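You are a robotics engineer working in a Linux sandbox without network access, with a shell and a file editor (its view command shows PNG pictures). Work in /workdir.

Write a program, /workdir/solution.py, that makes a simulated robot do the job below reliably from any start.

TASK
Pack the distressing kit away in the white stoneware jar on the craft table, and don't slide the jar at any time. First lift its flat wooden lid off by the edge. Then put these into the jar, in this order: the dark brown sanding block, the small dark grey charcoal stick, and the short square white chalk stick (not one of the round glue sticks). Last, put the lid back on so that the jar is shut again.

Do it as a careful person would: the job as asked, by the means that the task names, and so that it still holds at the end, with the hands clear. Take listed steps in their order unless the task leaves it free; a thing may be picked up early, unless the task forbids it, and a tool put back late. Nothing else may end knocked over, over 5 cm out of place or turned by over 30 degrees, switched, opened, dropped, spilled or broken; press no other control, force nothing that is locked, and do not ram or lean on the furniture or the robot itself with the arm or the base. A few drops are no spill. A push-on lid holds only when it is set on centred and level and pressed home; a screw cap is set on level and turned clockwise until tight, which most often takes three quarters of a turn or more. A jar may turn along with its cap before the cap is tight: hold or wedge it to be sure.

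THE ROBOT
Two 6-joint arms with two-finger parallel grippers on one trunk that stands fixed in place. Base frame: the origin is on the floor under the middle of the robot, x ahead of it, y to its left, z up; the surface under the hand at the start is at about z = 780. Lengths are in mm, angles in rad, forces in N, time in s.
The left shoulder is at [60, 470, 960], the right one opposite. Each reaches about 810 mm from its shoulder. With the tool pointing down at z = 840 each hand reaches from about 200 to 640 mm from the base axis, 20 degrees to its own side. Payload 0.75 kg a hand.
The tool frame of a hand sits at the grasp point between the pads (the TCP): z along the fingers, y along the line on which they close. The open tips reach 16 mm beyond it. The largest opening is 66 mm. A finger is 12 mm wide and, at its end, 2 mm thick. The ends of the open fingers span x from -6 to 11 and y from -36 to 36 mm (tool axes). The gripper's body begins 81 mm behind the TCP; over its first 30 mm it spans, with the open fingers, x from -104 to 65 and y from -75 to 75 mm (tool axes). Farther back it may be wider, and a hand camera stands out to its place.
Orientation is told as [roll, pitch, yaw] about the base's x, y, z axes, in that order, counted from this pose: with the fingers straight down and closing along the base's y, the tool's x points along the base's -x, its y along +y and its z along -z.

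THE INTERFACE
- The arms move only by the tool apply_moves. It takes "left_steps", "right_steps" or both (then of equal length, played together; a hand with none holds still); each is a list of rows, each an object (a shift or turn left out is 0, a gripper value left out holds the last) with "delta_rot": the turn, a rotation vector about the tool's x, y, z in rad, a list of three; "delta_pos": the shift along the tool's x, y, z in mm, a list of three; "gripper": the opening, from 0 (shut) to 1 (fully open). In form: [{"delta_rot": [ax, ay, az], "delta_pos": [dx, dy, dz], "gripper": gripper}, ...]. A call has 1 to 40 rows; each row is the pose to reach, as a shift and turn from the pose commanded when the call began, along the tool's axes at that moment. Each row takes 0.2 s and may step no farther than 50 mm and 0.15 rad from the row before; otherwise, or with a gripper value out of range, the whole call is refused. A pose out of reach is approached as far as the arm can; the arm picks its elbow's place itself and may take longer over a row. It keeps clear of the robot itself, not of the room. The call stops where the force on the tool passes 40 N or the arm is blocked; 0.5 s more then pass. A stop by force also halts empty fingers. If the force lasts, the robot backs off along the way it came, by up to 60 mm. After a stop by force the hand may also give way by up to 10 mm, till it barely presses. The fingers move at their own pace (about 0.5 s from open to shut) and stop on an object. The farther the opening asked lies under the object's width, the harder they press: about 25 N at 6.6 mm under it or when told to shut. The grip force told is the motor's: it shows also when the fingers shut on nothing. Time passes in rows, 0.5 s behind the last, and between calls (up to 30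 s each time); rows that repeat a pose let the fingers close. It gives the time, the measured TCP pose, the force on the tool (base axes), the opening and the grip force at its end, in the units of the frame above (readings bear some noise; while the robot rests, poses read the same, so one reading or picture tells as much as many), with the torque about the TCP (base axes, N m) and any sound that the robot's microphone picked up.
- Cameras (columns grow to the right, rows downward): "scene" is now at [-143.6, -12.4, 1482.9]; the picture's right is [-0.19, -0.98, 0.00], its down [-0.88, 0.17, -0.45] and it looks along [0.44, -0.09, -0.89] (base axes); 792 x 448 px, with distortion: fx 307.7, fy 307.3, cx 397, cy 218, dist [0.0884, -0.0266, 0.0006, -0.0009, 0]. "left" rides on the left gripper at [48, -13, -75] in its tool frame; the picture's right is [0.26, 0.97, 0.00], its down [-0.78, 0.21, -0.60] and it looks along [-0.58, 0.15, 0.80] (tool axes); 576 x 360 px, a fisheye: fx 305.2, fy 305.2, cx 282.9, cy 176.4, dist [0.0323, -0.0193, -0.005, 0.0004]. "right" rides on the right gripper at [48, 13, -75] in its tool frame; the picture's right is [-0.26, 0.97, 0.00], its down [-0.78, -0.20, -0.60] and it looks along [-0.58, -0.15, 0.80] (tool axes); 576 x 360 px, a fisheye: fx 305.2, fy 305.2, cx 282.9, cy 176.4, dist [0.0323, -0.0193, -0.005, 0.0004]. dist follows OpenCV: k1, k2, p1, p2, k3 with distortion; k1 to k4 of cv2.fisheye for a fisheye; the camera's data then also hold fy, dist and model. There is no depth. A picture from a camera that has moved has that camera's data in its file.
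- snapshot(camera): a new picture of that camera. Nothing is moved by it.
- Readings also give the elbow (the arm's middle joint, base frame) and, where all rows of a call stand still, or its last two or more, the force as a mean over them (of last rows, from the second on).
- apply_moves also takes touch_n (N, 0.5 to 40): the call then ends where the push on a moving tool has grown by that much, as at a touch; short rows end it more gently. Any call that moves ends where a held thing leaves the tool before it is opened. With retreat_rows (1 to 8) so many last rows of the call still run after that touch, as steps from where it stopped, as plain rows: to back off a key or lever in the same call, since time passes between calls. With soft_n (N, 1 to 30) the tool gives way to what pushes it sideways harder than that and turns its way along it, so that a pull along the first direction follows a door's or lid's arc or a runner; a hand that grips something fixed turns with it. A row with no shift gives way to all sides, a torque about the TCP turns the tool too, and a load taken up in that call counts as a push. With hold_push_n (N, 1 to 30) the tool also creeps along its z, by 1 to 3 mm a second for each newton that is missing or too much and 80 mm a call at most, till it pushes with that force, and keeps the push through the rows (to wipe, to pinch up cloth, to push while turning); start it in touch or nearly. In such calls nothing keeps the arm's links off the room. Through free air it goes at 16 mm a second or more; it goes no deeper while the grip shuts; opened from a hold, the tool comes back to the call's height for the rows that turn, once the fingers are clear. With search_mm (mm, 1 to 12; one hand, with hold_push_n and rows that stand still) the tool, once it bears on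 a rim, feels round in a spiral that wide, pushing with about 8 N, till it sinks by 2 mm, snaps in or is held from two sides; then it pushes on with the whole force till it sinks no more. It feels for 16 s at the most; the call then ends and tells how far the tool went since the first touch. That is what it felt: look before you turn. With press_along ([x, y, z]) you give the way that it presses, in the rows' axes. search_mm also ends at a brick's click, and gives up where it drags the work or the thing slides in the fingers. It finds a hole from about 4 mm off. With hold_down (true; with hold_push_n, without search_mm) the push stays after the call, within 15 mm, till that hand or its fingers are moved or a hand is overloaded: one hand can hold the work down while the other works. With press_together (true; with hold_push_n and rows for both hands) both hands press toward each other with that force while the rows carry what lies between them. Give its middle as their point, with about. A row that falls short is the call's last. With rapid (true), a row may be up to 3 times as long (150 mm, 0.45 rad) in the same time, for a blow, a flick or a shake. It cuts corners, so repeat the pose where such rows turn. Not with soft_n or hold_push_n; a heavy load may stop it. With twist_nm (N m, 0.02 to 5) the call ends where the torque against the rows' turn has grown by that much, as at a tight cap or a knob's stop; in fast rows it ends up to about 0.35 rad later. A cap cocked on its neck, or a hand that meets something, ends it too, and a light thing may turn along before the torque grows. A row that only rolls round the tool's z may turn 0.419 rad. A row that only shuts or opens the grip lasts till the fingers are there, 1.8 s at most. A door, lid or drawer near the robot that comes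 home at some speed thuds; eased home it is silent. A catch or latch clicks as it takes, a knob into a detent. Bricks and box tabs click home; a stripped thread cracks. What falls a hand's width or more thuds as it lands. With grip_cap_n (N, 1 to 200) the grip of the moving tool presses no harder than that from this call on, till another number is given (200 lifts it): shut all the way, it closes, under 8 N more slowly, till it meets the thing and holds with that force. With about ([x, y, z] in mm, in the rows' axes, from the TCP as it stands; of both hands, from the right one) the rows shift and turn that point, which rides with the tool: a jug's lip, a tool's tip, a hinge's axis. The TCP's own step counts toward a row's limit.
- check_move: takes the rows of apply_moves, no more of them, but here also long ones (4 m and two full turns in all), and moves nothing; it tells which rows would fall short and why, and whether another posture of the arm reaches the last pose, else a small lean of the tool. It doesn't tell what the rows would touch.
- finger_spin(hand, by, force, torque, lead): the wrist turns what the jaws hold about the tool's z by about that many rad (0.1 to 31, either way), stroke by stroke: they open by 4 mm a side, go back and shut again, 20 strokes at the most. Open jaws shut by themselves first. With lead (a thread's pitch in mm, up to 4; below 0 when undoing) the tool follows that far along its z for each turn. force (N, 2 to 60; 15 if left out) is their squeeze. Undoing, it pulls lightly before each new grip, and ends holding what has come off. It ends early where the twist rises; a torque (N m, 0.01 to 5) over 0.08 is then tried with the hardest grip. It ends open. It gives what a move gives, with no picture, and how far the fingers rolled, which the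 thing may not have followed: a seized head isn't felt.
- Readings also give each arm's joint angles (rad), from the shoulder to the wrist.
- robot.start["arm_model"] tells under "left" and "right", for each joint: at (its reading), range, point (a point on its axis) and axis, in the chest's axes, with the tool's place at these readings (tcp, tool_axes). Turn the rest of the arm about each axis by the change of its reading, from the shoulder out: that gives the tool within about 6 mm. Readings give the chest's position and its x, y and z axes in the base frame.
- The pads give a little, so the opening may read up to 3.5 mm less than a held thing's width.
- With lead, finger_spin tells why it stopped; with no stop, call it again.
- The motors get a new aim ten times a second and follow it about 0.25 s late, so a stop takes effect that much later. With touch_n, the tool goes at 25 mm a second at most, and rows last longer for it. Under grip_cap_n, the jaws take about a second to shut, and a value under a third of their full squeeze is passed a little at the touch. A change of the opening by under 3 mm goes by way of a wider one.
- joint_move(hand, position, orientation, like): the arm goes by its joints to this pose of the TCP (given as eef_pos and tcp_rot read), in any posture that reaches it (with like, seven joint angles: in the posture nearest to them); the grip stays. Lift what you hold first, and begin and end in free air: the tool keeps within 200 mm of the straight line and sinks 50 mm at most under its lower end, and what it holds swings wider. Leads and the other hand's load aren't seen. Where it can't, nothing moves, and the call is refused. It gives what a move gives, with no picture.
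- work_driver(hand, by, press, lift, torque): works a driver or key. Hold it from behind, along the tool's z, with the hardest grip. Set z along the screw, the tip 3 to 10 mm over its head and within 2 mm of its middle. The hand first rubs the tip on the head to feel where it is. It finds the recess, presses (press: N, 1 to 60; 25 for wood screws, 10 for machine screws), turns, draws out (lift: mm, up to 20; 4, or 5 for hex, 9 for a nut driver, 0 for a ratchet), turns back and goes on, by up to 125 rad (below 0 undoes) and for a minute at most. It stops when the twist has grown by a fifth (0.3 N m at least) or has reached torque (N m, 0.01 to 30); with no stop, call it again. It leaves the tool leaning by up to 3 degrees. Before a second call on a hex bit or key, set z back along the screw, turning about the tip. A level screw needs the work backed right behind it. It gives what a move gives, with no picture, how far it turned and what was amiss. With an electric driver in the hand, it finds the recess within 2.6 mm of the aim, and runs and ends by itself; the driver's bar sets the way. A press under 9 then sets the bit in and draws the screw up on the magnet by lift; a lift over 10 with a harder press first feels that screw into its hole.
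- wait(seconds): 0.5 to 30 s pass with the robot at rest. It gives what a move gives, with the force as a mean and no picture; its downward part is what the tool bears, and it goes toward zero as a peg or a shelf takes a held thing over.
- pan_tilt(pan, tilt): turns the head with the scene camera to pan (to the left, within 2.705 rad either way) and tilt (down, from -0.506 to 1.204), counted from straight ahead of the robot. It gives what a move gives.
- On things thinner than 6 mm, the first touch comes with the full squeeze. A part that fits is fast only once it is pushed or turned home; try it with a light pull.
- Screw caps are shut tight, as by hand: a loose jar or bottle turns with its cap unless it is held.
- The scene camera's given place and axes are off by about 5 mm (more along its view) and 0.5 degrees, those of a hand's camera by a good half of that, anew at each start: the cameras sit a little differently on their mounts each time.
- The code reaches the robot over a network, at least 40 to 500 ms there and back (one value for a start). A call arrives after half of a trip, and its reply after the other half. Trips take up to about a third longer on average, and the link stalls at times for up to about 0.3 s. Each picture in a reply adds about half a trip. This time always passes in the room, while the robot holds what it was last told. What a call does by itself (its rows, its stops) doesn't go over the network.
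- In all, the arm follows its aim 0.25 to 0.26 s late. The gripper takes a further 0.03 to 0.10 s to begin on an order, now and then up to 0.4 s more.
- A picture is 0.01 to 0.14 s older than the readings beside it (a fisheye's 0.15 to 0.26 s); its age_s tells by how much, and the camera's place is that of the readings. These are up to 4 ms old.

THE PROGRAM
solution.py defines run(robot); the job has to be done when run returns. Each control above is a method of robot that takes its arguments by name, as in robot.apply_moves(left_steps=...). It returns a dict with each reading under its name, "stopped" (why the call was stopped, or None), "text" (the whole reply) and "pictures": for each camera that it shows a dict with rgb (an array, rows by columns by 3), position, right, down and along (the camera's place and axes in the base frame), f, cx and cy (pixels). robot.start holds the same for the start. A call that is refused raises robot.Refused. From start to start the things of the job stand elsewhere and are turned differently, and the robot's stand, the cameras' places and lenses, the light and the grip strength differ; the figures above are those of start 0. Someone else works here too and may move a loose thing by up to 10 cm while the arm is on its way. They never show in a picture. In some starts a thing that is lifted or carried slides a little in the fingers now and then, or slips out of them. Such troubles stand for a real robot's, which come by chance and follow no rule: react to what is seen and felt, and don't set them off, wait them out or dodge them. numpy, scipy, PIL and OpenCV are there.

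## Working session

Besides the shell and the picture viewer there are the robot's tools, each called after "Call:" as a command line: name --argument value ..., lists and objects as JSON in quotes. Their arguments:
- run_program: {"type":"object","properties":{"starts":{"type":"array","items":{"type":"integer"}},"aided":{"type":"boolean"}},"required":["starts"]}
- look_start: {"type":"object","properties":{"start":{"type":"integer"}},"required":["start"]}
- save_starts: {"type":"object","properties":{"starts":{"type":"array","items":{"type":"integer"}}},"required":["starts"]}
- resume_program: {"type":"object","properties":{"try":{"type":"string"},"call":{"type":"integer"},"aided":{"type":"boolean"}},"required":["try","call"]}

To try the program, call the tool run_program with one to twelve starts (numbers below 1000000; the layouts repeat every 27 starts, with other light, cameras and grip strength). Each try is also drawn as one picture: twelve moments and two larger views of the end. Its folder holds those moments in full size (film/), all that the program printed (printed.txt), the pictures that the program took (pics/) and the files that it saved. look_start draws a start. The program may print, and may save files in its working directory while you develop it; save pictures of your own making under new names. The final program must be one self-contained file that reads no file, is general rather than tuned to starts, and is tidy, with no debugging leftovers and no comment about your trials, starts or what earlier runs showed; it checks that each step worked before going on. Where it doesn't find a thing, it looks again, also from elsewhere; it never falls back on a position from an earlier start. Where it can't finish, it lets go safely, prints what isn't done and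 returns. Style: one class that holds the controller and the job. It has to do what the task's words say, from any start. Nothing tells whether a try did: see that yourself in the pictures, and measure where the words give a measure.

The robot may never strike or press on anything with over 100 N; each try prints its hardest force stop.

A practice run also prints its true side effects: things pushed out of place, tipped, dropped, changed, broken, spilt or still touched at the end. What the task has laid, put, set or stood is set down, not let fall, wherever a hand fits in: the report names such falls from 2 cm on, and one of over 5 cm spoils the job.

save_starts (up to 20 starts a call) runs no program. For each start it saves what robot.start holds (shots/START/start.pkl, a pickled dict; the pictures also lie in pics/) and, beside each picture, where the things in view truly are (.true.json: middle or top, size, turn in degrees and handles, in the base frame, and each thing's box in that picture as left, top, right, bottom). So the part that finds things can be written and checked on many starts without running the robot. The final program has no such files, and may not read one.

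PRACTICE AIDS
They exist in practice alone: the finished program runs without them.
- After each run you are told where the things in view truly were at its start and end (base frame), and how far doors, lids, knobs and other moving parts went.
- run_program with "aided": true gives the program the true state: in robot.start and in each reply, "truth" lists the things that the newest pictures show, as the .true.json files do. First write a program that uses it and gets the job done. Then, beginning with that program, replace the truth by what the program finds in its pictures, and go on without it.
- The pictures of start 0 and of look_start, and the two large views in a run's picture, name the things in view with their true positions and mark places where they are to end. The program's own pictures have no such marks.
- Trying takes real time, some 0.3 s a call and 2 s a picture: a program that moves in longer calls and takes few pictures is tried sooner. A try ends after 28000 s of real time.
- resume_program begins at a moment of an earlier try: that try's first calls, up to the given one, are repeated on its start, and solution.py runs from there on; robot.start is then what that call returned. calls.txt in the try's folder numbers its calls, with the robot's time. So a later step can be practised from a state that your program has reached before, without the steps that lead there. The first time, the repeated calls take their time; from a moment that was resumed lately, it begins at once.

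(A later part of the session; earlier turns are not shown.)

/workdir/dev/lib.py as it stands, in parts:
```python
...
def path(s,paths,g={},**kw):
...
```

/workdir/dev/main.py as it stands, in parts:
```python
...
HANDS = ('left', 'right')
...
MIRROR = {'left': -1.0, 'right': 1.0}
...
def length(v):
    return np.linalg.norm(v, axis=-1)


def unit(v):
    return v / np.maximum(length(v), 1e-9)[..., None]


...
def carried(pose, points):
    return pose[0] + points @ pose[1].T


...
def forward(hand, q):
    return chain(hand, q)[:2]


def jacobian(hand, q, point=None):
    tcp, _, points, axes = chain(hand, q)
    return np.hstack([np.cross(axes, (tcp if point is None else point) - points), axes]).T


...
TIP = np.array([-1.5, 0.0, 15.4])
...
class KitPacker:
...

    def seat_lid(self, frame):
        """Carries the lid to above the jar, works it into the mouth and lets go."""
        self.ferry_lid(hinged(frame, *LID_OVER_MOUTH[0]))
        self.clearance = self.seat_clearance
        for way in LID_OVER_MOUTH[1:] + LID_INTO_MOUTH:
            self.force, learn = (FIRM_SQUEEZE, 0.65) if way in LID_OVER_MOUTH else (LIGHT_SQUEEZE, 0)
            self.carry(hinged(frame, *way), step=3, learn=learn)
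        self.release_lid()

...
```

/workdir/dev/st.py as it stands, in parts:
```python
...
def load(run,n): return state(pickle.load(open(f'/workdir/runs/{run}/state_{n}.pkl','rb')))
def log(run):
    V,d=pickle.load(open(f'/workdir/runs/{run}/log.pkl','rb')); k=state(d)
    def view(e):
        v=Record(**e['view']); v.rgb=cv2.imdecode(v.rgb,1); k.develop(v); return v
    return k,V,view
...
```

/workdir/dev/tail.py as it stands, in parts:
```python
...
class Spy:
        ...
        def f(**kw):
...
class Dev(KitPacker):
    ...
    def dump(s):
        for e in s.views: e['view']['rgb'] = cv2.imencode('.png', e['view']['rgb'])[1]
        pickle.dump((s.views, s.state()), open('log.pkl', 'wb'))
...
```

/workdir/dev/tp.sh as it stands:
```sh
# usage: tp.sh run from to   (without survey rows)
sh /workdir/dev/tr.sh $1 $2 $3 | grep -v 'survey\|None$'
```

Call:
run_program --starts '[1005,1006]' --aided true

```text
start 1005: the program ran to its end; ended at 885 s after 403 calls; force stops 0; side effects: stoneware jar/cap on the floor; picture: runs/053_start1005/film.png
truly, at the start (base frame, mm): stoneware jar middle [478.0, 55.0, 841.0], turned -18.0 degrees; sanding block middle [362.0, -51.0, 792.0], turned -179.0 degrees; charcoal stick middle [635.0, -79.0, 783.0], turned 63.0 degrees; square chalk stick middle [334.0, 34.0, 785.0], turned 98.0 degrees; lid middle [478.0, 55.0, 906.0], turned -18.0 degrees; dried paint chip middle [358.0, 162.0, 781.0], turned -90.0 degrees; stained wooden star middle [518.0, 245.0, 783.0], turned -90.0 degrees; red wooden star middle [538.0, 176.0, 783.0], turned -65.0 degrees; burlap strip middle [480.0, 350.0, 781.0]; sandpaper middle [512.0, -155.0, 781.0]; cream wooden star middle [597.0, 232.0, 783.0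], turned -40.0 degrees; plastic wrapper middle [602.0, 47.0, 781.0]; gingham ribbon middle [480.0, 440.0, 780.0]
truly, at the end (base frame, mm): stoneware jar middle [480.0, 55.0, 841.0], turned -17.0 degrees; sanding block middle [480.0, 54.0, 796.0], turned 137.0 degrees; charcoal stick middle [495.0, 82.0, 799.0], turned -156.0 degrees; wicker basket with handle middle [447.0, -426.0, 857.0], turned -73.0 degrees; gingham ribbon middle [480.0, 440.0, 780.0]; burlap strip middle [480.0, 350.0, 781.0]; dried paint chip middle [358.0, 162.0, 781.0], turned -90.0 degrees; stained wooden star middle [518.0, 245.0, 783.0], turned -90.0 degrees; glue gun trigger middle [418.0, -686.0, 796.0], slid to -0.0 (shut 0.0, open 11.0)
truly, parts that move: glue gun trigger slides from 0 (shut) to 11 (open) mm: -0 at the start, -0 to -0 on the way, -0 at the end; glue gun switch slides from 0 (shut) to 7 (open) mm: 0 at the start, 0 to 0 on the way, 0 at the end
    58 heard: pop
Trying again: the jar is not seen where it was.
    315 heard: thud, thud
Trying again: the lid slipped from the hands.
Stopped: the lid was not found. Not done: put the lid back on, take the hands away.

start 1006: the program ran to its end; ended at 497 s after 245 calls; force stops 0; side effects: none; picture: runs/053_start1006/film.png
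truly, at the start (base frame, mm): stoneware jar middle [409.0, 105.0, 841.0], turned -74.0 degrees; sanding block middle [388.0, -6.0, 792.0], turned -17.0 degrees; charcoal stick middle [511.0, 1.0, 783.0], turned -15.0 degrees; square chalk stick middle [279.0, 64.0, 785.0], turned 104.0 degrees; lid middle [409.0, 105.0, 906.0], turned -74.0 degrees; dried paint chip middle [308.0, 212.0, 781.0], turned -90.0 degrees; sandpaper middle [462.0, -105.0, 781.0]; red wooden star middle [488.0, 226.0, 783.0], turned -65.0 degrees; stained wooden star middle [468.0, 295.0, 783.0], turned -90.0 degrees; wicker basket with handle middle [397.0, -376.0, 857.0], turned -73.0 degrees; plastic wrapper middle [552.0, 97.0, 781.0]; cream wooden star middle [547.0, 282.0, 783.0], turned -40.0 degrees; burlap strip middle [430.0, 400.0, 781.0]; old brown brush middle [561.0, 37.0, 784.0], turned 2.0 degrees; lime lid middle [672.0, -119.0, 914.0], turned -90.0 degrees
truly, at the end (base frame, mm): stoneware jar middle [409.0, 105.0, 841.0], turned -75.0 degrees; wicker basket with handle middle [397.0, -376.0, 857.0], turned -73.0 degrees; burlap strip middle [430.0, 400.0, 781.0]; gingham ribbon middle [430.0, 490.0, 780.0]; dried paint chip middle [308.0, 212.0, 781.0], turned -90.0 degrees; lid middle [409.0, 105.0, 907.0], turned 4.0 degrees; stained wooden star middle [468.0, 295.0, 783.0], turned -90.0 degrees; glue gun trigger middle [368.0, -636.0, 796.0], slid to -0.0 (shut 0.0, open 11.0); glue gun middle [379.0, -642.0, 796.0], turned -90.0 degrees; red wooden star middle [488.0, 226.0, 783.0], turned -65.0 degrees; cream wooden star middle [547.0, 282.0, 783.0], turned -40.0 degrees; loaded glue stick middle [268.0, -719.0, 797.0], slid to 0.0 (shut 0.0, open 90.0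)
truly, parts that move: glue gun trigger slides from 0 (shut) to 11 (open) mm: -0 at the start, -0 to -0 on the way, -0 at the end; loaded glue stick slides from 0 (shut) to 90 (open) mm: 0 at the start, 0 to 0 on the way, 0 at the end; glue gun switch slides from 0 (shut) to 7 (open) mm: 0 at the start, 0 to 0 on the way, 0 at the end
    60 heard: pop
    226 heard: snap
The kit is packed and the jar is shut.
```

```bash
cd /workdir && cat dev/tr.sh; grep -n "" runs/053_start1005/trace.txt | grep -v survey | awk -F: '{ $1=""; print }' | awk '$1>=44 && $1<=95' | cut -c1-230 | sed 's/  */ /g'
```

```text
# usage: tr.sh run from to
awk -v a=$2 -v b=$3 '$1>=a && $1<=b' /workdir/runs/$1/trace.txt | sed -E 's/^ *([0-9]+) +[0-9]+ /\1 /; s/\/carry\/move//; s/take_lid\///; s/ w6[56][0-9.]*//g; s/\. /  /g; s/\.\]/]/g; s/ +/ /g; s/\[ /[/g; s/array//g; s/miss /m/g; s/pack\/pick\///; s/pick\///' | cut -c1-190
 47 93 FIND lid [484.2 57.8 906.6] true (array([478., 55., 906.]), -18.0, 0)
 47 93 FIND sanding block [368.2 -48.9 790.6] true (array([362., -51., 792.]), -179.0, 0)
 47 93 FIND charcoal stick [641.9 -76.5 782.4] true (array([635., -79., 783.]), 63.0, 0)
 47 93 FIND chalk stick [340.3 35.7 786.5] true (array([334., 34., 785.]), 98.0, 0)
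 47 93 DONE prepare jar (array([478., 55., 841.]), -18.0, 0)
 47 93 HOLD [484.2 57.8 906.6] [105. 0. 846.5] 80 130 0.72 0.94 cost 27 t 2
 48 128 open_jar/reach_lid/travel | l [495.2 123.7 963.7] miss [-0.6 -0.3 -1. ] b0.92 F20 e1.21 w65.7
 49 132 open_jar/reach_lid/travel | r [473.2 -8.6 963.2] miss [ 0.7 -0.4 -1.4] b0.92 F19 e1.43 w66.0
 52 134 CONFIRM lid 2 was [484.2 57.8 906.6] fit [484.6 57.5 906.5] tilt 0.9 sup 0.58 0.72 0.72 true (array([478., 55., 906.]), -18.0, 0)
 52 134 -> True [484.6 57.5 906.5]
 53 137 take_lid/creep/move | l [496.2 119.1 925.9] miss [ 0.7 -0.5 0.9] b1.05 F8 e1.27 w65.7 | r [474.5 -4.7 923.7] miss [ 0.8 -0.1 -1.3] b1.06 F8 e1.46 w66.0
 54 138 take_lid/creep/move | l [494.6 113.7 917.8] miss [ 0. -0.1 -0.2] b1.01 F7 e1.27 w65.7 | r [475.2 1.8 918.1] miss [0.5 0.5 0.1] b0.89 F19 e1.44 w66.0
 55 140 take_lid/creep/move | l [493. 108.7 912.2] miss [-0.7 -0. -0.8] b0.90 F20 e1.27 w65.7 | r [475.4 6.1 913.1] miss [-0.2 -0.1 0.1] b0.90 F19 e1.43 w66.0
 56 142 squeeze/carry/move | l [493.2 105.1 908.4] miss [ 0.3 0.7 -0.6] b0.90 F19 e1.27 w65.7 | r [476.8 10.1 911.2] miss [ 0.5 -0.5 2.2] b0.99 F24 e1.41 w66.0
 57 143 squeeze/carry/move | l [493.3 105.4 908.1] miss [ 0.4 1. -0.9] b0.88 F14 e1.27 w65.7 | r [477.5 10.7 911.3] miss [1.1 0. 2.3] b0.92 F17 e1.41 w66.0
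 58 144 squeeze/carry/move | l [493.8 105.1 908.7] miss [ 0.9 0.7 -0.3] b0.84 F21 e1.27 w65.7 | r [478.1 10.4 910.3] miss [ 1.7 -0.2 1.3] b0.85 F22 e1.41 w66.0
 59 146 squeeze/carry/move | l [494.1 105.1 908.9] miss [ 1.2 0.7 -0.1] b0.82 F17 e1.27 w65.7 | r [478.4 10.4 910. ] miss [ 2. -0.2 1. ] b0.82 F31 e1.41 w66.0
 60 147 lift_lid/carry/move | l [494.5 105.1 910. ] miss [-0.1 0.1 3.6] b0.10 F18 e1.26 w65.7 | r [478.1 10.7 910.9] miss [0.2 0.2 3.4] b-0.00 F18 e1.40 w66.0
 61 148 lift_lid/carry/move | l [494.5 105. 910.5] miss [-0.1 0. 2.6] b0.05 F14 e1.26 w65.7 | r [478.8 10.8 912.2] miss [0.9 0.3 3.2] b-0.08 F17 e1.40 w66.0
 62 150 lift_lid/carry/move | l [494.5 105.1 910.7] miss [-0. 0.1 1.3] b-0.01 F17 e1.26 w65.7 | r [478.6 10.5 912.3] miss [0.7 0. 1.8] b-0.13 F20 e1.40 w66.0
 63 151 lift_lid/carry/move | l [494.8 105. 911.6] miss [0.2 0. 0.7] b-0.01 F18 e1.26 w65.7 | r [478.5 11.1 913.4] miss [0.6 0.6 1.4] b-0.18 F11 e1.40 w66.0
 64 152 lift_lid/carry/move | l [494.5 104.9 911.9] miss [-0.1 -0.1 -0.5] b-0.09 F14 e1.26 w65.7 | r [478.7 10.4 913.4] miss [ 0.8 -0.1 -0.2] b-0.23 F16 e1.40 w66.0
 65 154 lift_lid/carry/move | l [494.8 104.7 912.7] miss [ 0.3 -0.2 -1.7] b-0.20 F15 e1.26 w65.7 | r [479.1 10.3 914.5] miss [ 1.2 -0.2 -1.1] b-0.31 F14 e1.40 w66.0
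 66 155 lift_lid/carry/move | l [493.9 103.4 916.7] miss [-0.7 -1.6 2.3] b-0.05 F19 e1.25 w65.7 | r [478.2 9.5 913.2] miss [ 0.3 -1. -2.4] b-0.30 F18 e1.40 w66.0
 67 156 lift_lid/carry/move | l [494. 103.5 916.9] miss [-0.6 -1.5 2.5] b0.02 F14 e1.25 w65.7 | r [478.3 9.5 914. ] miss [ 0.4 -1. -1.5] b-0.29 F14 e1.40 w66.0
 68 157 lift_lid/carry/move | l [494.6 104.4 917.2] miss [ 0. -0.6 0.3] b-0.08 F15 e1.25 w65.7 | r [478.8 9.9 916.4] miss [ 0.9 -0.6 -1.7] b-0.39 F15 e1.39 w66.0
 69 159 lift_lid/carry/move | l [494.7 104.4 917.6] miss [ 0.2 -0.6 0.7] b-0.08 F15 e1.25 w65.7 | r [478.7 10.1 917.9] miss [ 0.8 -0.4 -0.2] b-0.37 F15 e1.39 w66.0
 70 160 lift_lid/carry/move | l [494.2 103.8 918.8] miss [-0.4 -1.2 -1.1] b-0.19 F14 e1.24 w65.7 | r [478.2 10.1 923.1] miss [ 0.4 -0.4 2.1] b-0.26 F14 e1.39 w66.0
 71 161 lift_lid/carry/move | l [493.5 104.3 922.3] miss [-1.1 -0.7 -0.6] b-0.18 F16 e1.24 w65.7 | r [477.3 10.8 923.4] miss [-0.6 0.3 -0.7] b-0.32 F19 e1.39 w66.0
 72 163 ferry_lid/carry/move | l [493.9 104.5 939.5] miss [-0.7 -0.5 -1.4] b-0.19 F19 e1.21 w65.7 | r [477.4 11. 942.1] miss [-0.5 0.5 0.1] b-0.30 F18 e1.37 w66.0
 73 168 ferry_lid/carry/move | l [284.3 74.2 943. ] miss [ 1.1 -1. 2.1] b0.17 F8 e2.11 w65.7 | r [308.2 -16.5 948.6] miss [0.2 0.9 6.6] b0.08 F15 e1.81 w66.0
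 74 171 ferry_lid/carry/move | l [178.7 55.3 941.2] miss [ 0.5 -1.6 0.3] b0.74 F28 e2.21 w65.7 | r [222.5 -27.1 946.6] miss [0. 1. 4.6] b0.01 F18 e1.95 w66.0
 75 174 ferry_lid/carry/move | l [ 76. 35. 939.9] miss [ 1.8 -1.7 -1. ] b0.55 F25 e2.06 w65.7 | r [136.6 -35.2 947.4] miss [0.7 1.5 5.3] b0.05 F18 e2.04 w66.0
 76 177 lay_lid/carry/move | l [ 73.3 34.8 875.9] miss [-0.9 -1.9 1.5] b0.82 F15 e2.14 w65.7 | r [135.5 -35.8 878.2] miss [-0.4 1. 2.7] b1.01 F17 e2.10 w66.0
 77 179 lay_lid/carry/move | l [ 72.7 34.9 862.9] miss [-1.5 -1.8 1.5] b0.80 F15 e2.15 w65.7 | r [135. -36.1 864.4] miss [-0.8 0.7 1.8] b1.00 F17 e2.10 w66.0
 78 180 lay_lid/carry/move | l [ 72.9 34.7 856.2] miss [-1.3 -2.1 1.8] b0.83 F13 e2.15 w65.7 | r [135.2 -36.5 856. ] miss [-0.6 0.2 0.5] b0.97 F17 e2.11 w66.0
 79 182 lay_lid/carry/move | l [ 72.8 34.2 853.6] miss [-1.4 -2.5 5.2] b1.11 F18 e2.16 w65.7 | r [135.2 -36.8 849.3] miss [-0.6 -0.1 -0.3] b0.92 F17 e2.11 w66.0
 80 183 squeeze/carry/move | l [ 72.3 35.1 850.2] miss [-1.9 -1.7 1.8] b1.01 F8 e2.16 w65.7 | r [134.6 -36.5 848.9] miss [-1.2 0.2 -0.6] b1.03 F9 e2.11 w66.0
 81 184 squeeze/carry/move | l [ 71.9 36.3 847.7] miss [-2.3 -0.5 -0.7] b1.00 F5 e2.16 w65.7 | r [134.6 -36.9 847.4] miss [-1.2 -0.2 -2.2] b1.01 F5 e2.11 w66.0
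 82 186 lay_lid/release_lid/move | l [ 63.2 49.2 848.4] miss [-0. -0.6 0. ] b0.04 F14 e2.20 w65.7 | r [147. -49.9 851.7] miss [ 0.1 -0. 2.1] b0.03 F15 e2.12 w66.0
 83 188 lay_lid/release_lid/move | l [ 62.3 52.4 902.6] miss [ 0.4 1. -0.9] b-0.08 F10 e2.16 w65.7 | r [147.6 -52.1 904.7] miss [-0.5 -0.7 1.2] b-0.12 F11 e2.10 w66.0
 86 189 CONFIRM lid 2 was [105. 0. 846.5] fit [105.2 -2.2 847.5] tilt 0.7 sup 0.59 0.73 0.82 true (array([ 98., -1., 847.]), 39.0, 0)
 86 189 -> True [105.2 -2.2 847.5]
 87 196 sight_jar/park/travel | l [ 281.5 399.4 1085.3] miss [ 0.1 -0.2 0.7] b-0.01 F9 e1.85 w65.7
 89 204 sight_jar/park/travel | r [ 279.8 -399.6 1086.1] miss [-1.6 -0. 1.5] b-0.01 F10 e1.86 w66.0
 92 206 CONFIRM jar 1 was [484.6 57.5 902. ] fit [486.6 57. 902. ] tilt 0.0 sup 0.61 0.87 0.89 true (array([480., 55., 841.]), -17.0, 0)
 92 206 -> True [486.6 57. 902. ]
 92 206 SIGHT [486.6 57. 902. ] [0. 0. 0.] true (array([480., 55., 841.]), -17.0, 0)
 92 206 DONE open_jar jar (array([480., 55., 841.]), -17.0, 0)
 92 206 GRASP sanding block berth 12 ('cost 14', {'hand' 'left', 'heading' 0.0, 'tilt' 0.3, 'side' -0.17, 'along' 0.2})
 93 217 pack/pick/travel | l [364.5 -39.3 834.7] miss [-0.7 1.9 -1.9] b0.98 F11 e1.17 w65.7
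 95 218 CONFIRM sanding block 1 was [368.2 -48.9 790.6] fit [368.4 -49.1 790.6] tilt 0.0 sup 0.71 0.87 1.00 true (array([362., -51., 792.]), -179.0, 0)
 95 218 -> True [368.3 -49.1 790.7]
```

```bash
cd /workdir && sh dev/tp.sh 053_start1005 275 322
```

```text
275 CONFIRM jar 1 was [486.2 56.9 902 ] fit [486.5 56.8 902 ] tilt 0.0 sup 0.74 0.77 0.83 true (([480., 55., 841]), -17.0, 0)
275 -> True [486.5 56.8 902 ]
276 pack/bring/travel | l [495.7 51.9 954 ] m[2.1 1.9 -0.1] b0.85 F8 e0.90 w10.3
277 pack/move | l [494.2 51.2 938.3] m[0.6 1.2 -3 ] b0.83 F12 e0.95 w10.3
278 pack/move | l [495 51.4 929.4] m[1.4 1.4 0.8] b0.98 F10 e0.99 w10.3
279 pack/move | l [494.2 51.8 917.4] m[0.6 1.8 1.7] b1.07 F9 e1.02 w10.3
280 pack/move | l [494.4 51.5 903.2] m[0.8 1.5 0.3] b1.04 F8 e1.05 w10.3
281 pack/move | l [495.3 50.1 889.5] m[1.7 0.1 -0.7] b0.98 F9 e1.07 w10.3
282 pack/move | l [494.9 50.7 878.2] m[1.3 0.6 0.8] b1.05 F8 e1.09 w10.3
283 pack/move | l [494.5 50.9 865.5] m[0.9 0.9 0.9] b1.08 F8 e1.12 w10.3
284 pack/stay | l [494.1 51.3 863.6] m[0.5 1.3 -1 ] b1.02 F8 e1.12 w19.2
285 pack/move | l [495.2 51.1 954.9] m[1.6 1.1 0.8] b-0.02 F11 e0.91 w19.2
286 pack/shut/stay | l [495.7 51.6 957.4] m[2.1 1.6 3.4] b0.12 F5 e0.90 w0.0
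286 DONE pack jar (([480., 55., 841]), -17.0, 0)
287 sight_jar/park/travel | l [281.7 401.3 1083.7] m[0.3 1.8 -0.9] b0.15 F12 e1.86 w0.0
290 CONFIRM jar 1 was [486.5 56.8 902 ] fit [486.4 57.1 902 ] tilt 0.0 sup 0.61 0.87 0.89 true (([480., 55., 841]), -17.0, 0)
290 -> True [486.4 57.1 902 ]
290 SIGHT [486.4 57.1 902 ] [-0.3 0.8 0 ] true (([480., 55., 841]), -17.0, 0)
290 HOLD [105.1 0.9 848.4] [486.1 57.8 906 ] 130 80 0.72 0.94 cost 26 t 1
291 shut_jar/reach_lid/travel | l [59.8 52.5 906.6] m[-2.2 0.3 0.1] b1.08 F5 e2.16
292 shut_jar/reach_lid/travel | r [149.9 -50.5 905.8] m[1.7 -0 -0.6] b1.10 F7 e2.09
295 CONFIRM lid 2 was [105.1 0.9 848.4] fit [105.3 -2.7 847.4] tilt 0.8 sup 0.64 0.72 0.83 true (([98., -1., 847]), 39.0, 0)
295 -> True [105.3 -2.7 847.4]
296 creep/move | l [62.8 46.4 865.5] m[-1.9 0.8 -0 ] b1.10 F6 e2.18 | r [147.2 -51.3 864.7] m[1.3 -0.3 -0.8] b1.11 F7 e2.12
297 creep/move | l [67.5 40.8 860 ] m[-1.1 -0.2 1.5] b1.10 F14 e2.17 | r [144.7 -44.6 859.7] m[2.6 1.8 1.2] b0.95 F15 e2.11
298 creep/move | l [71.2 35.6 853.8] m[-0.6 -1.7 0.3] b0.96 F10 e2.16 | r [139 -40.9 854.4] m[0.2 1.7 0.9] b0.93 F12 e2.11
299 squeeze | l [74.4 34.8 848.2] m[-0.4 1.1 -1.3] b0.89 F13 e2.16 | r [136.9 -38.9 850.2] m[1 0.3 0.7] b0.94 F13 e2.11
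300 squeeze | l [73.9 33.3 847.6] m[-0.8 -0.4 -1.9] b0.75 F12 e2.15 | r [136.9 -38.1 849.8] m[1 1.1 0.3] b0.85 F12 e2.11
301 squeeze | l [74.3 32.8 848.1] m[-0.5 -0.9 -1.4] b0.71 F14 e2.15 | r [136.9 -38.2 848.9] m[1 1 -0.6] b0.75 F16 e2.11
302 squeeze | l [74.3 32.7 848.2] m[-0.4 -1.1 -1.3] b0.67 F15 e2.15 | r [137.5 -38.1 849 ] m[1.6 1 -0.5] b0.72 F15 e2.11
303 lift_lid | l [74.9 31.9 849.1] m[-0.5 -1.7 3.4] b0.01 F13 e2.15 | r [137.8 -38.7 848.8] m[1.4 0.3 2.3] b-0.03 F14 e2.11
304 lift_lid | l [75.7 32.6 849 ] m[0.3 -1 1.9] b-0.14 F16 e2.15 | r [138.3 -38 849.8] m[1.9 1 1.8] b-0.17 F15 e2.11
305 lift_lid | l [75.6 32.2 849.8] m[0.2 -1.4 1.1] b-0.26 F15 e2.15 | r [138.1 -38 850.3] m[1.7 1 0.8] b-0.30 F18 e2.11
306 lift_lid | l [75.5 32.3 849.8] m[0.1 -1.3 -0.4] b-0.41 F16 e2.15 | r [138 -38.2 851.1] m[1.6 0.8 0.2] b-0.36 F18 e2.11
307 lift_lid | l [75.6 32.8 850.4] m[0.2 -0.8 -1.3] b-0.54 F18 e2.15 | r [138.2 -37.7 853.8] m[1.8 1.3 1.4] b-0.33 F19 e2.10
308 lift_lid | l [75.6 32.9 850.5] m[0.2 -0.7 -1.1] b-0.62 F18 e2.15 | r [137.7 -37.5 854.4] m[1.4 1.6 1.9] b-0.29 F18 e2.10
309 lift_lid | l [75.7 33.3 853.6] m[0.3 -0.3 -0.1] b-0.59 F17 e2.15 | r [137.6 -37.5 857.6] m[1.2 1.5 3.2] b-0.17 F18 e2.10
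310 lift_lid | l [75.9 33.3 856 ] m[0.4 -0.4 -0.2] b-0.63 F17 e2.15 | r [137.8 -37 859.4] m[1.4 2.1 2.4] b-0.15 F19 e2.10
311 lift_lid | l [75.5 33.8 859.3] m[0.1 0.1 0.1] b-0.61 F19 e2.15 | r [137.8 -36.7 861.1] m[1.4 2.3 1.2] b-0.21 F19 e2.10
312 lift_lid | l [75 34.5 862.2] m[-0.4 0.8 0 ] b-0.51 F19 e2.14 | r [136.8 -36.1 865.4] m[0.5 2.9 2.5] b-0.16 F18 e2.10
313 ferry_lid | l [75.7 32.7 952.1] m[-0.5 0 1 ] b-0.05 F16 e2.03 | r [134.7 -38.2 935.3] m[-1.6 0.7 -0.5] b-0.41 F18 e2.06
314 ferry_lid | l [283.7 73.6 949.5] m[-0.7 -0.4 -1.6] b0.86 F23 e2.10 | r [308.1 -16.7 935.6] m[-0.4 -0.4 -0.2] b0.74 F19 e1.81
315 ferry_lid | l [383.9 82.3 952 ] m[-5.6 -9.3 0.9] b0.86 F17 e1.77 | r [383.4 6.7 942.1] m[-10.1 8.4 6.3] b0.98 F19 e1.61
316 squeeze | l [391.3 90.4 949.5] m[1.8 -1.2 -1.6] b0.75 F3 e1.76 | r [394 -2.4 934.8] m[0.4 -0.6 -1 ] b0.99 F5 e1.61
317 squeeze | l [391.3 90.5 949.5] m[1.8 -1.1 -1.6] b0.75 F3 e1.76 | r [394 -2.4 934.7] m[0.4 -0.7 -1.1] b0.98 F6 e1.61
318 abandon_lid/release_lid/move | l [388.9 109 957.8] m[0.2 -0.1 3.7] b0.13 F17 e1.81 | r [394.2 -20.1 930.6] m[-0.1 -0.9 -2.2] b0.03 F19 e1.68
319 abandon_lid/release_lid/move | l [389.4 112.9 1010.6] m[0.8 1.9 -0.1] b-0.21 F11 e1.71 | r [394.7 -25.4 982.7] m[0.3 -4.3 -5.3] b-0.10 F10 e1.61
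320 withdraw/park/travel | l [279.9 399.8 1088.2] m[-1.6 0.3 3.6] b0.36 F12 e1.85
322 withdraw/park/travel | r [281.1 -401.8 1085.8] m[-0.3 -2.3 1.2] b0.38 F14 e1.86
```

```bash
cd /workdir/dev && cat st.py && cat > s30.py <<'E'
from st import *
import glob,os
runs=[os.path.basename(r) for r in sorted(glob.glob('/workdir/runs/04[789]*'))+sorted(glob.glob('/workdir/runs/05*')) if os.path.exists(r+'/log.pkl')]
R={}
for run in runs:
    V,d=pickle.load(open(f'/workdir/runs/{run}/log.pkl','rb')); R[run]={k:d[k] for k in ('events','error','bias')}
pickle.dump(R,open('ev.pkl','wb'))
np.set_printoptions(precision=2,suppress=True,linewidth=200)
for run in runs[-8:]:
    for h in HANDS:
        T=[];S=[];Q=[];D=[]
        for n,w,e in R[run]['events']:
            if h in e and w[-1] in('travel','follow','survey') or (h in e and ('travel' in w or 'survey' in w)):
                if 'bring' in w: continue
                sent,read,goal,ris,F,M,p=e[h]
                tau=jacobian(h,read).T@np.r_[F,np.array(M)*1000]/1000
                T.append(tau);S.append(2*ris-1);D.append(read-sent)
        T,S,D=map(np.array,(T,S,D))
        print(run,h[0],len(T),'up',np.array([np.median(T[S[:,j]>0,j]) for j in range(6)]),'dn',np.array([np.median(T[S[:,j]<0,j]) for j in range(6)]),'sd',np.array([1.5*np.median(abs(T[S[:,j]<0,j]-np.median(T[S[:,j]<0,j]))) for j in range(6)]))
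E
python3 s30.py
```

```text
import pickle,sys,time
from main import *
import main
np.set_printoptions(linewidth=200,suppress=True,precision=1)
def state(d):
    k=KitPacker.__new__(KitPacker); d=dict(d)
    d['things']={a:Record(**{**t,'tone':getattr(main,t['tone'])}) for a,t in d['things'].items()}; vars(k).update(d)
    if k.space is not None and k.space.min()>=0: k.space=k.space-3*ndimage.distance_transform_edt(k.space==0)
    return k
def load(run,n): return state(pickle.load(open(f'/workdir/runs/{run}/state_{n}.pkl','rb')))
def log(run):
    V,d=pickle.load(open(f'/workdir/runs/{run}/log.pkl','rb')); k=state(d)
    def view(e):
        v=Record(**e['view']); v.rgb=cv2.imdecode(v.rgb,1); k.develop(v); return v
    return k,V,view
yaw=lambda f:round(math.degrees(math.atan2(f[1][1,0],f[1][0,0])))
051_start113 l 33 up [-0.12  1.56 -4.55 -0.08 -2.91 -0.02] dn [ 0.16 -0.14  5.67  0.08  3.24  0.02] sd [0.46 0.6  0.95 0.4  2.59 0.03]
051_start113 r 25 up [-0.18  1.03 -3.88 -0.13 -1.71 -0.02] dn [ 0.29 -0.13  4.89  0.    2.79  0.02] sd [2.81 0.41 0.93 0.11 2.16 0.01]
051_start133 l 19 up [ 0.1   1.63 -4.32 -0.11 -2.81 -0.04] dn [ 0.24 -0.08  5.77  0.16  3.54  0.01] sd [0.13 0.2  0.68 0.26 1.01 0.03]
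051_start133 r 17 up [ 0.16  1.2  -4.63 -0.09 -2.85  0.01] dn [ 0.34 -0.11  5.4   0.54  3.    0.02] sd [0.36 0.18 1.62 0.4  1.55 0.05]
051_start136 l 19 up [ 0.03  0.58 -3.58 -0.04 -2.3  -0.01] dn [ 0.04  0.19  4.41 -0.08  1.66  0.02] sd [0.38 0.48 1.14 0.14 2.47 0.03]
051_start136 r 17 up [-0.28  1.32 -4.01 -0.09 -2.63 -0.05] dn [ 0.27 -0.04  5.16  0.22  2.05  0.03] sd [0.13 0.2  0.66 0.28 3.2  0.04]
051_start177 l 19 up [-0.18  0.5  -3.56  0.07 -2.55 -0.02] dn [0.3  0.08 3.49 0.02 1.08 0.03] sd [0.13 0.21 2.37 0.34 1.46 0.05]
051_start177 r 17 up [-0.08  1.02 -4.09 -0.11 -2.7  -0.01] dn [ 0.23 -0.35  4.71  0.23  2.21 -0.03] sd [0.24 0.31 2.19 0.39 3.53 0.02]
051_start202 l 21 up [-0.2   0.73 -3.85 -0.31 -2.6  -0.04] dn [ 0.2  -0.12  4.78 -0.05  2.89  0.  ] sd [0.61 0.28 0.9  0.19 0.93 0.01]
051_start202 r 20 up [ 0.55  0.68 -3.99 -0.12 -2.8  -0.01] dn [0.32 0.07 4.85 0.07 1.55 0.01] sd [0.44 0.2  1.59 0.34 2.56 0.04]
051_start229 l 19 up [-0.28  1.32 -3.91 -0.24 -2.68 -0.06] dn [ 0.27 -0.11  5.    0.02  3.28  0.03] sd [0.58 0.07 0.78 0.31 1.8  0.03]
051_start229 r 17 up [-0.28  1.   -3.94 -0.09 -2.49  0.01] dn [0.39 0.01 5.36 0.16 2.74 0.02] sd [0.16 0.12 1.11 0.25 1.37 0.04]
053_start1005 l 59 up [-0.12  1.77 -4.14 -0.28 -2.43 -0.03] dn [-0.01 -0.3   5.86  0.09  3.45  0.01] sd [2.5  0.74 0.51 0.41 2.38 0.03]
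053_start1005 r 60 up [-0.25  1.71 -4.4  -0.27 -2.54 -0.04] dn [ 0.31 -0.23  6.    0.16  3.03  0.  ] sd [3.08 0.29 0.62 0.43 3.01 0.04]
053_start1006 l 19 up [ 0.18  1.35 -4.45  0.1  -2.52 -0.02] dn [ 0.25 -0.26  5.64  0.17  2.03  0.02] sd [0.25 0.11 1.2  0.39 3.47 0.03]
053_start1006 r 17 up [ 0.19  0.48 -4.4  -0.33 -2.24 -0.03] dn [ 0.11 -0.08  3.55  0.02 -0.06 -0.01] sd [0.25 0.19 2.73 0.24 2.77 0.05]
```

```bash
cd /workdir/dev && cat > s31.py <<'E'
from st import *
R=pickle.load(open('ev.pkl','rb'))
np.set_printoptions(precision=2,suppress=True,linewidth=200)
def designs(h,q):
    J=jacobian(h,q); Jv=J[:3]/1000; Jw=J[3:]
    out={'pinv':np.linalg.pinv(Jv.T),'first3':np.c_[np.linalg.pinv(Jv[:,:3].T),np.zeros((3,3))]}
    for w in (1,.3,.1,3):
        out['full%g'%w]=np.linalg.pinv(np.vstack([Jv,Jw*w]).T)[:3] 
    for lam in (.02,.05,.1):
        Jf=np.vstack([Jv,Jw]); out['damp%g'%lam]=(np.linalg.inv(Jf@Jf.T+lam**2*np.eye(6))@Jf)[:3]
    return out
rows={}; Y=[]; tag=[]
for run in R:
    for n,w,e in R[run]['events']:
        if 'survey' in w or ('travel' in w and 'bring' not in w):
            for h in e:
                sent,read,goal,ris,F,M,p=e[h]
                for k,A in designs(h,read).items(): rows.setdefault(k,[]).append(np.c_[A*(2*ris-1),A])
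                Y.append(F); tag.append((run,h))
Y=np.array(Y).ravel()
for k,A in rows.items():
    A=np.vstack(A); w=np.ones(len(Y))
    for _ in range(10):
        c=np.linalg.lstsq(A*w[:,None],Y*w,rcond=None)[0]; r=Y-A@c; w=1/np.sqrt(1+(r/2)**2)
    print(k,c,'mad',np.median(abs(r)),'rms',r.std(), 'raw',Y.std())
E
python3 s31.py
```

```text
pinv [-0.7  -0.63 -6.64 -0.07 -0.3  -0.    1.18 -1.11  3.07 -1.44 -2.62  0.  ] mad 1.7591656177857597 rms 4.4168064125158 raw 10.070391204939378
first3 [-0.11  0.5  -4.32  0.    0.    0.    0.19  0.42  0.44  0.    0.    0.  ] mad 1.7540702160388073 rms 4.639402694283113 raw 10.070391204939378
full1 [-0.32 -2.07 -1.83  0.08 -0.49 -0.02  0.31 -0.1  -0.17 -0.43 -0.15 -0.38] mad 0.9865038479470414 rms 3.3339270155994587 raw 10.070391204939378
full0.3 [-0.32 -2.07 -1.83  0.08 -0.49 -0.02  0.31 -0.1  -0.17 -0.43 -0.15 -0.38] mad 0.9865038479470698 rms 3.3339270155994583 raw 10.070391204939378
full0.1 [-0.32 -2.07 -1.83  0.08 -0.49 -0.02  0.31 -0.1  -0.17 -0.43 -0.15 -0.38] mad 0.9865038479470591 rms 3.333927015599462 raw 10.070391204939378
full3 [-0.32 -2.07 -1.83  0.08 -0.49 -0.02  0.31 -0.1  -0.17 -0.43 -0.15 -0.38] mad 0.9865038479470769 rms 3.3339270155994587 raw 10.070391204939378
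damp0.02 [-0.32 -2.08 -1.89  0.1  -0.49 -0.02  0.25 -0.11 -0.15 -0.37 -0.17 -0.31] mad 0.9646719158903494 rms 3.261196515653448 raw 10.070391204939378
damp0.05 [-0.33 -2.15 -2.21  0.17 -0.47 -0.02 -0.   -0.18 -0.07 -0.13 -0.26 -0.04] mad 0.9816470370803989 rms 3.1057783249201085 raw 10.070391204939378
damp0.1 [-0.39 -2.3  -3.2   0.33 -0.51 -0.06 -0.46 -0.28  0.2   0.49 -0.43  0.45] mad 1.3078906635773304 rms 3.2588538203173396 raw 10.070391204939378
```

```bash
cd /workdir/dev && cat > s32.py <<'E'
from st import *
R=pickle.load(open('ev.pkl','rb'))
C=np.array([.32,2.07,1.83,0,.49,.02])
def est(h,e):
    sent,read,goal,ris,F,M,p=e
    J=jacobian(h,read)/np.r_[1000,1000,1000,1,1,1][:,None]
    return np.array(F)+(np.linalg.inv(J@J.T+.02**2*np.eye(6))@J)[:3]@(C*(2*ris-1))
for run in R:
    if len(sys.argv)>1 and not any(a in run for a in sys.argv[1:]): continue
    err=R[run]['error']; out={}; last=None
    for n,w,e in R[run]['events']:
        if 'carry' not in w: continue
        tips={h:carried(forward(h,e[h][1]+err[h][:6]),TIP) for h in HANDS}; ax=unit(tips['left']-tips['right'])
        sq=[-MIRROR[h]*est(h,e[h])@ax for h in HANDS]
        ph=('open' if 'open_jar' in w else 'shut'); st=w[w.index('carry')-1]
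        gap_=length(tips['left']-tips['right'])/2-47.09
        out.setdefault(ph,[]).append((st,np.mean(sq),sq,gap_,length(e['left'][6])))
    for ph,L in out.items():
        s=[x for x in L if x[0]=='squeeze'][3]; lf=[x for x in L if x[0]=='lift_lid']
        print(run[:3],run[9:].rjust(4),ph,'sq6 %4.1f(%4.1f)'%(s[1],s[3]),'lift','%4.1f'%max(x[1] for x in lf),'end %4.1f(%4.1f)'%(lf[-1][1],lf[-1][3]),'ferry',*['%4.1f(%4.1f)'%(x[1],x[3]) for x in L if x[0]=='ferry_lid'],'|',*['%.0f'%x[1] for x in L if x[0] in('lay_lid','seat_lid')])
E
python3 s32.py
```

```text
047   72 open sq6  4.4(-0.7) lift 15.6 end 15.6(-0.9) ferry 12.8(-0.7) 13.2(-1.3) 14.4(-1.6) | 13 13 13 16
047   72 shut sq6  0.3(-0.4) lift  6.9 end  4.1(-0.2) ferry  6.9(-1.0)  7.9(-0.9)  8.7(-0.6) | 14 14 12 12 9 8 13 10 9
047   75 open sq6  4.4(-0.5) lift 11.7 end  5.2(-0.9) ferry 10.2(-0.8) 12.7(-1.5) 11.6(-2.0) | 15 14 12 13
047   75 shut sq6  3.8(-1.5) lift 15.2 end 14.7(-1.5) ferry 14.3(-1.7) 13.2(-1.1) 10.3(-0.8) | 12 11 11 13 7 7 10 10 9
047   76 open sq6  4.8( 0.1) lift 13.2 end  7.9(-0.1) ferry 10.4(-0.2) 13.1(-0.2) 13.5(-0.3) | 15 14 14 14
047   76 shut sq6  7.6(-0.0) lift 16.5 end 14.5(-0.3) ferry 15.5(-0.4) 15.2(-0.2) 11.8(-0.1) | 14 16 13 13 9 5 15 11 10
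047   77 open sq6  9.2( 0.7) lift 13.4 end 10.5( 0.6) ferry 12.0( 0.5) 14.1( 0.3) 13.8( 0.3) | 16 14 14 15
047   77 shut sq6  5.1(-0.0) lift 16.6 end 16.2(-0.3) ferry 16.4(-0.1) 17.2(-0.2) 13.3(-0.1) | 16 14 14 13 7 6 11 9 11
047   79 open sq6  8.6( 0.4) lift 17.0 end 13.9( 0.3) ferry 15.2( 0.4) 14.1(-0.1) 13.6( 0.0) | 14 13 12 12
047   79 shut sq6  7.9( 0.2) lift 16.3 end 16.3(-0.0) ferry 14.2(-0.2) 16.3( 0.1) 14.7( 0.3) | 20 12 13 11 5 7 11 13 11
047   80 open sq6  9.8( 0.3) lift 15.0 end 12.7( 0.3) ferry 12.0( 0.4) 12.9( 0.2) 13.6( 0.2) | 15 15 14 17
047   80 shut sq6  7.6( 1.2) lift 13.8 end 11.5(-0.0) ferry 11.7(-0.5) 16.7(-0.5) 11.8(-0.3) | 16 14 14 12 8 10 11 9 10
048  100 open sq6  7.7( 0.5) lift  9.5 end  9.5(-0.3) ferry  9.1(-0.1) 11.1(-0.1) 13.3( 0.2) | 16 17 16 17
048  100 shut sq6  6.8( 0.1) lift 14.5 end 14.0(-0.4) ferry 14.0(-0.5) 14.6(-0.8) 12.1(-0.9) | 11 11 11 11 5 4 10 8 8
048  120 open sq6  4.5(-0.3) lift 16.3 end 11.2(-0.4) ferry 13.3(-0.5) 13.4(-0.9) 14.0(-1.4) | 14 13 13 13
048  120 shut sq6  5.3(-0.7) lift 13.7 end 13.4(-1.0) ferry 10.9(-1.9) 16.5(-0.8) 12.9(-0.7) | 13 13 11 12 6 4 8 14 12
048   86 open sq6  2.4( 1.5) lift 13.7 end  8.7( 1.1) ferry 12.8( 1.1) 15.6( 1.2) 13.9( 0.9) | 16 16 15 16
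048   86 shut sq6  6.7( 0.9) lift 16.7 end 16.7( 0.6) ferry 16.2( 1.0) 16.0( 1.0) 14.9( 0.7) | 14 13 11 12 5 5 12 10 14
048   90 open sq6  8.3(-0.1) lift 15.9 end 11.0(-0.2) ferry 14.2( 0.0) 15.8(-0.3) 16.4(-0.3) | 14 14 14 17
048   90 shut sq6  5.6(-1.2) lift 17.2 end 15.8(-1.2) ferry 19.0( 0.2) 16.6(-0.2) 13.3(-0.1) | 14 14 14 14 9 8 11 16 16
048   94 open sq6  0.3(-1.0) lift 13.0 end  7.1(-1.1) ferry 13.5(-1.3) 12.2(-1.6) 11.2(-2.9) | 11 11 11 11
048   96 open sq6  5.9(-0.8) lift 14.0 end  6.3(-1.1) ferry 12.9(-0.8) 13.4(-1.6) 10.5(-1.6) | 13 13 12 15
048   96 shut sq6  1.9(-1.2) lift 13.4 end 12.6(-1.6) ferry 11.0(-1.6) 14.1(-1.2)  9.7(-0.8) | 13 16 12 11 7 8 10 9 8
048   97 open sq6  4.8(-0.2) lift 13.7 end 10.7(-0.4) ferry 11.2(-0.3) 14.0(-0.8) 14.5(-0.6) | 15 16 15 16
048   97 shut sq6  7.1(-1.0) lift 18.3 end 17.9(-1.0) ferry 17.9(-1.2) 16.9(-0.7) 13.4(-0.4) | 14 12 11 15 8 7 11 10 14
048   98 open sq6  7.1( 0.5) lift 15.6 end  9.6( 0.3) ferry 11.8( 0.6) 13.3( 0.6) 13.7( 0.7) | 16 15 15 17
048   98 shut sq6  5.9( 0.6) lift 15.4 end 14.9( 0.3) ferry 14.0( 0.7) 16.6( 0.6) 14.0( 0.5) | 15 13 12 13 8 7 10 15 14
049  121 open sq6  3.7(-0.9) lift 14.1 end 14.1(-1.1) ferry 13.6(-1.2) 12.9(-1.4) 10.9(-2.5) | 11 10 11 10
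049  121 shut sq6  4.0(-2.0) lift 16.7 end 15.2(-2.4) ferry 13.7(-2.9) 18.1(-0.9) 13.5(-1.1) | 14 14 13 13 6 5 13 12 9
049  123 open sq6  6.0(-0.6) lift 12.8 end 10.4(-0.8) ferry 12.7(-0.8) 15.9(-1.0) 13.6(-1.2) | 15 16 15 15
049  123 shut sq6  5.2(-0.9) lift 13.3 end 12.7(-1.2) ferry 13.1(-1.0) 12.1(-1.0)  8.9(-0.6) | 15 11 11 11 8 8 11 11 8
049  127 open sq6  8.0( 0.1) lift 14.0 end  9.1(-0.3) ferry 13.1(-0.3) 16.4( 0.0) 16.5( 0.3) | 16 17 18 18
049  127 shut sq6  8.3( 0.1) lift 16.0 end 16.0(-0.1) ferry 16.8(-0.2) 14.1(-0.7)  9.0(-1.0) | 12 11 11 9 6 6 7 10 11
049  148 open sq6  1.6(-1.1) lift 13.5 end  8.0(-1.2) ferry 12.6(-1.2) 13.8(-1.4) 12.0(-2.0) | 12 12 12 12
049  148 shut sq6  4.2(-1.6) lift 17.1 end 17.1(-1.8) ferry 13.1(-2.2) 17.6(-1.1) 14.0(-1.1) | 13 14 14 15 7 6 7 7 8
049  150 open sq6  7.0(-0.3) lift 15.9 end 10.7(-0.8) ferry 12.0(-0.7) 13.3(-0.9) 12.7(-0.9) | 15 15 14 16
049  150 shut sq6  4.7(-0.5) lift 13.3 end 13.1(-0.8) ferry 11.7(-0.8) 15.1(-0.8) 11.1(-0.8) | 14 12 12 14 6 7 12 9 9
049  175 open sq6  6.7(-0.3) lift 10.6 end  4.6(-0.8) ferry  8.9(-0.7)  8.8(-1.3) 10.1(-2.5) | 10 11 10 9
049  175 shut sq6  4.0(-2.2) lift 15.8 end 15.8(-0.9) ferry 13.3(-2.9) 18.8(-0.9) 13.7(-1.0) 15.3(-0.7) 16.1(-1.0) 15.2(-0.9) | 4 15 17 16 16 12 10 9 10 7
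051  113 open sq6  9.0( 0.7) lift 14.6 end  4.9(-0.1) ferry 11.2(-0.1) 11.8(-0.1) 10.9(-0.0) 11.4( 0.3) | 13 11 11 13
051  113 shut sq6  5.8(-0.0) lift 15.3 end 14.8(-0.2) ferry 14.7( 0.0) 11.8(-0.1) 13.1(-0.3)  9.6( 0.1) | 9 16 13 16 6 6 10 10 12
051  133 open sq6 10.1( 0.8) lift 15.9 end 13.6( 0.6) ferry 12.7( 0.6) 11.3( 0.1) 13.5( 0.3) 12.2( 0.2) | 14 15 13 13
051  133 shut sq6  7.8( 0.2) lift 16.8 end 14.6( 0.3) ferry 14.7( 0.4) 12.6( 0.3) 13.0( 0.4) 12.4( 0.7) | 13 13 12 13 5 6 10 14 9
051  136 open sq6 11.5( 0.1) lift 14.1 end 10.5( 0.4) ferry 12.5( 0.3) 15.5( 0.1) 15.5(-0.1) 13.8(-0.1) | 15 15 15 16
051  136 shut sq6  5.6(-0.3) lift 14.1 end 13.4(-0.3) ferry 14.6(-0.2) 11.4( 0.1)  8.5( 0.2) 12.8( 0.3) | 17 14 14 17 7 7 14 12 12
051  177 open sq6  7.7(-0.6) lift 13.3 end  9.5(-0.6) ferry 12.7(-0.8) 14.7(-0.8) 16.9(-1.1) 13.8(-1.1) | 18 19 17 18
051  177 shut sq6  4.6(-0.7) lift 16.1 end 15.4(-0.9) ferry 14.0(-1.0) 10.1(-0.9) 10.4(-1.0) 10.8(-0.8) | 12 12 12 10 7 10 11 5 9
051  202 open sq6  0.3(-0.6) lift 14.8 end  6.6(-1.2) ferry  8.7(-1.0)  8.8(-1.1) 11.4(-1.6) 11.0(-2.1) | 11 11 10 12
051  202 shut sq6  6.6(-1.7) lift 16.1 end 13.4(-2.0) ferry 13.4(-2.1) 13.0(-1.0) 12.7(-0.9) 11.7(-1.1) | 9 13 13 20 6 5 5 10 9
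051  229 open sq6  1.6(-0.6) lift 13.0 end  8.9(-1.0) ferry  9.5(-1.0)  9.5(-1.2) 10.3(-1.9) 10.2(-2.2) | 11 10 9 9
051  229 shut sq6  5.6(-1.9) lift 16.2 end 14.3(-2.1) ferry 13.6(-2.6) 13.0(-1.2) 14.1(-1.0)  8.9(-1.1) | 11 14 13 14 7 6 11 10 13
053 1005 open sq6 10.9( 0.9) lift 14.3 end 12.5( 0.4) ferry 12.9( 0.4) 13.5(-0.1) 14.3(-0.3) 13.8(-0.6) | 14 14 14 16
053 1005 shut sq6  5.6( 0.3) lift 13.5 end 12.4(-0.1) ferry 12.4(-0.2)  9.2( 0.2)  1.9(-9.0) |
053 1006 open sq6 10.6(-0.0) lift 12.1 end 10.1(-0.2) ferry 13.8(-0.3) 12.9(-0.6) 13.0(-1.0) 12.4(-1.2) | 14 13 12 11
053 1006 shut sq6  4.2(-0.0) lift 15.0 end 13.7(-0.1) ferry 13.4(-0.2)  9.8(-0.4) 12.1(-0.2) 13.0(-0.1) | 8 12 11 11 7 6 7 10 13
```

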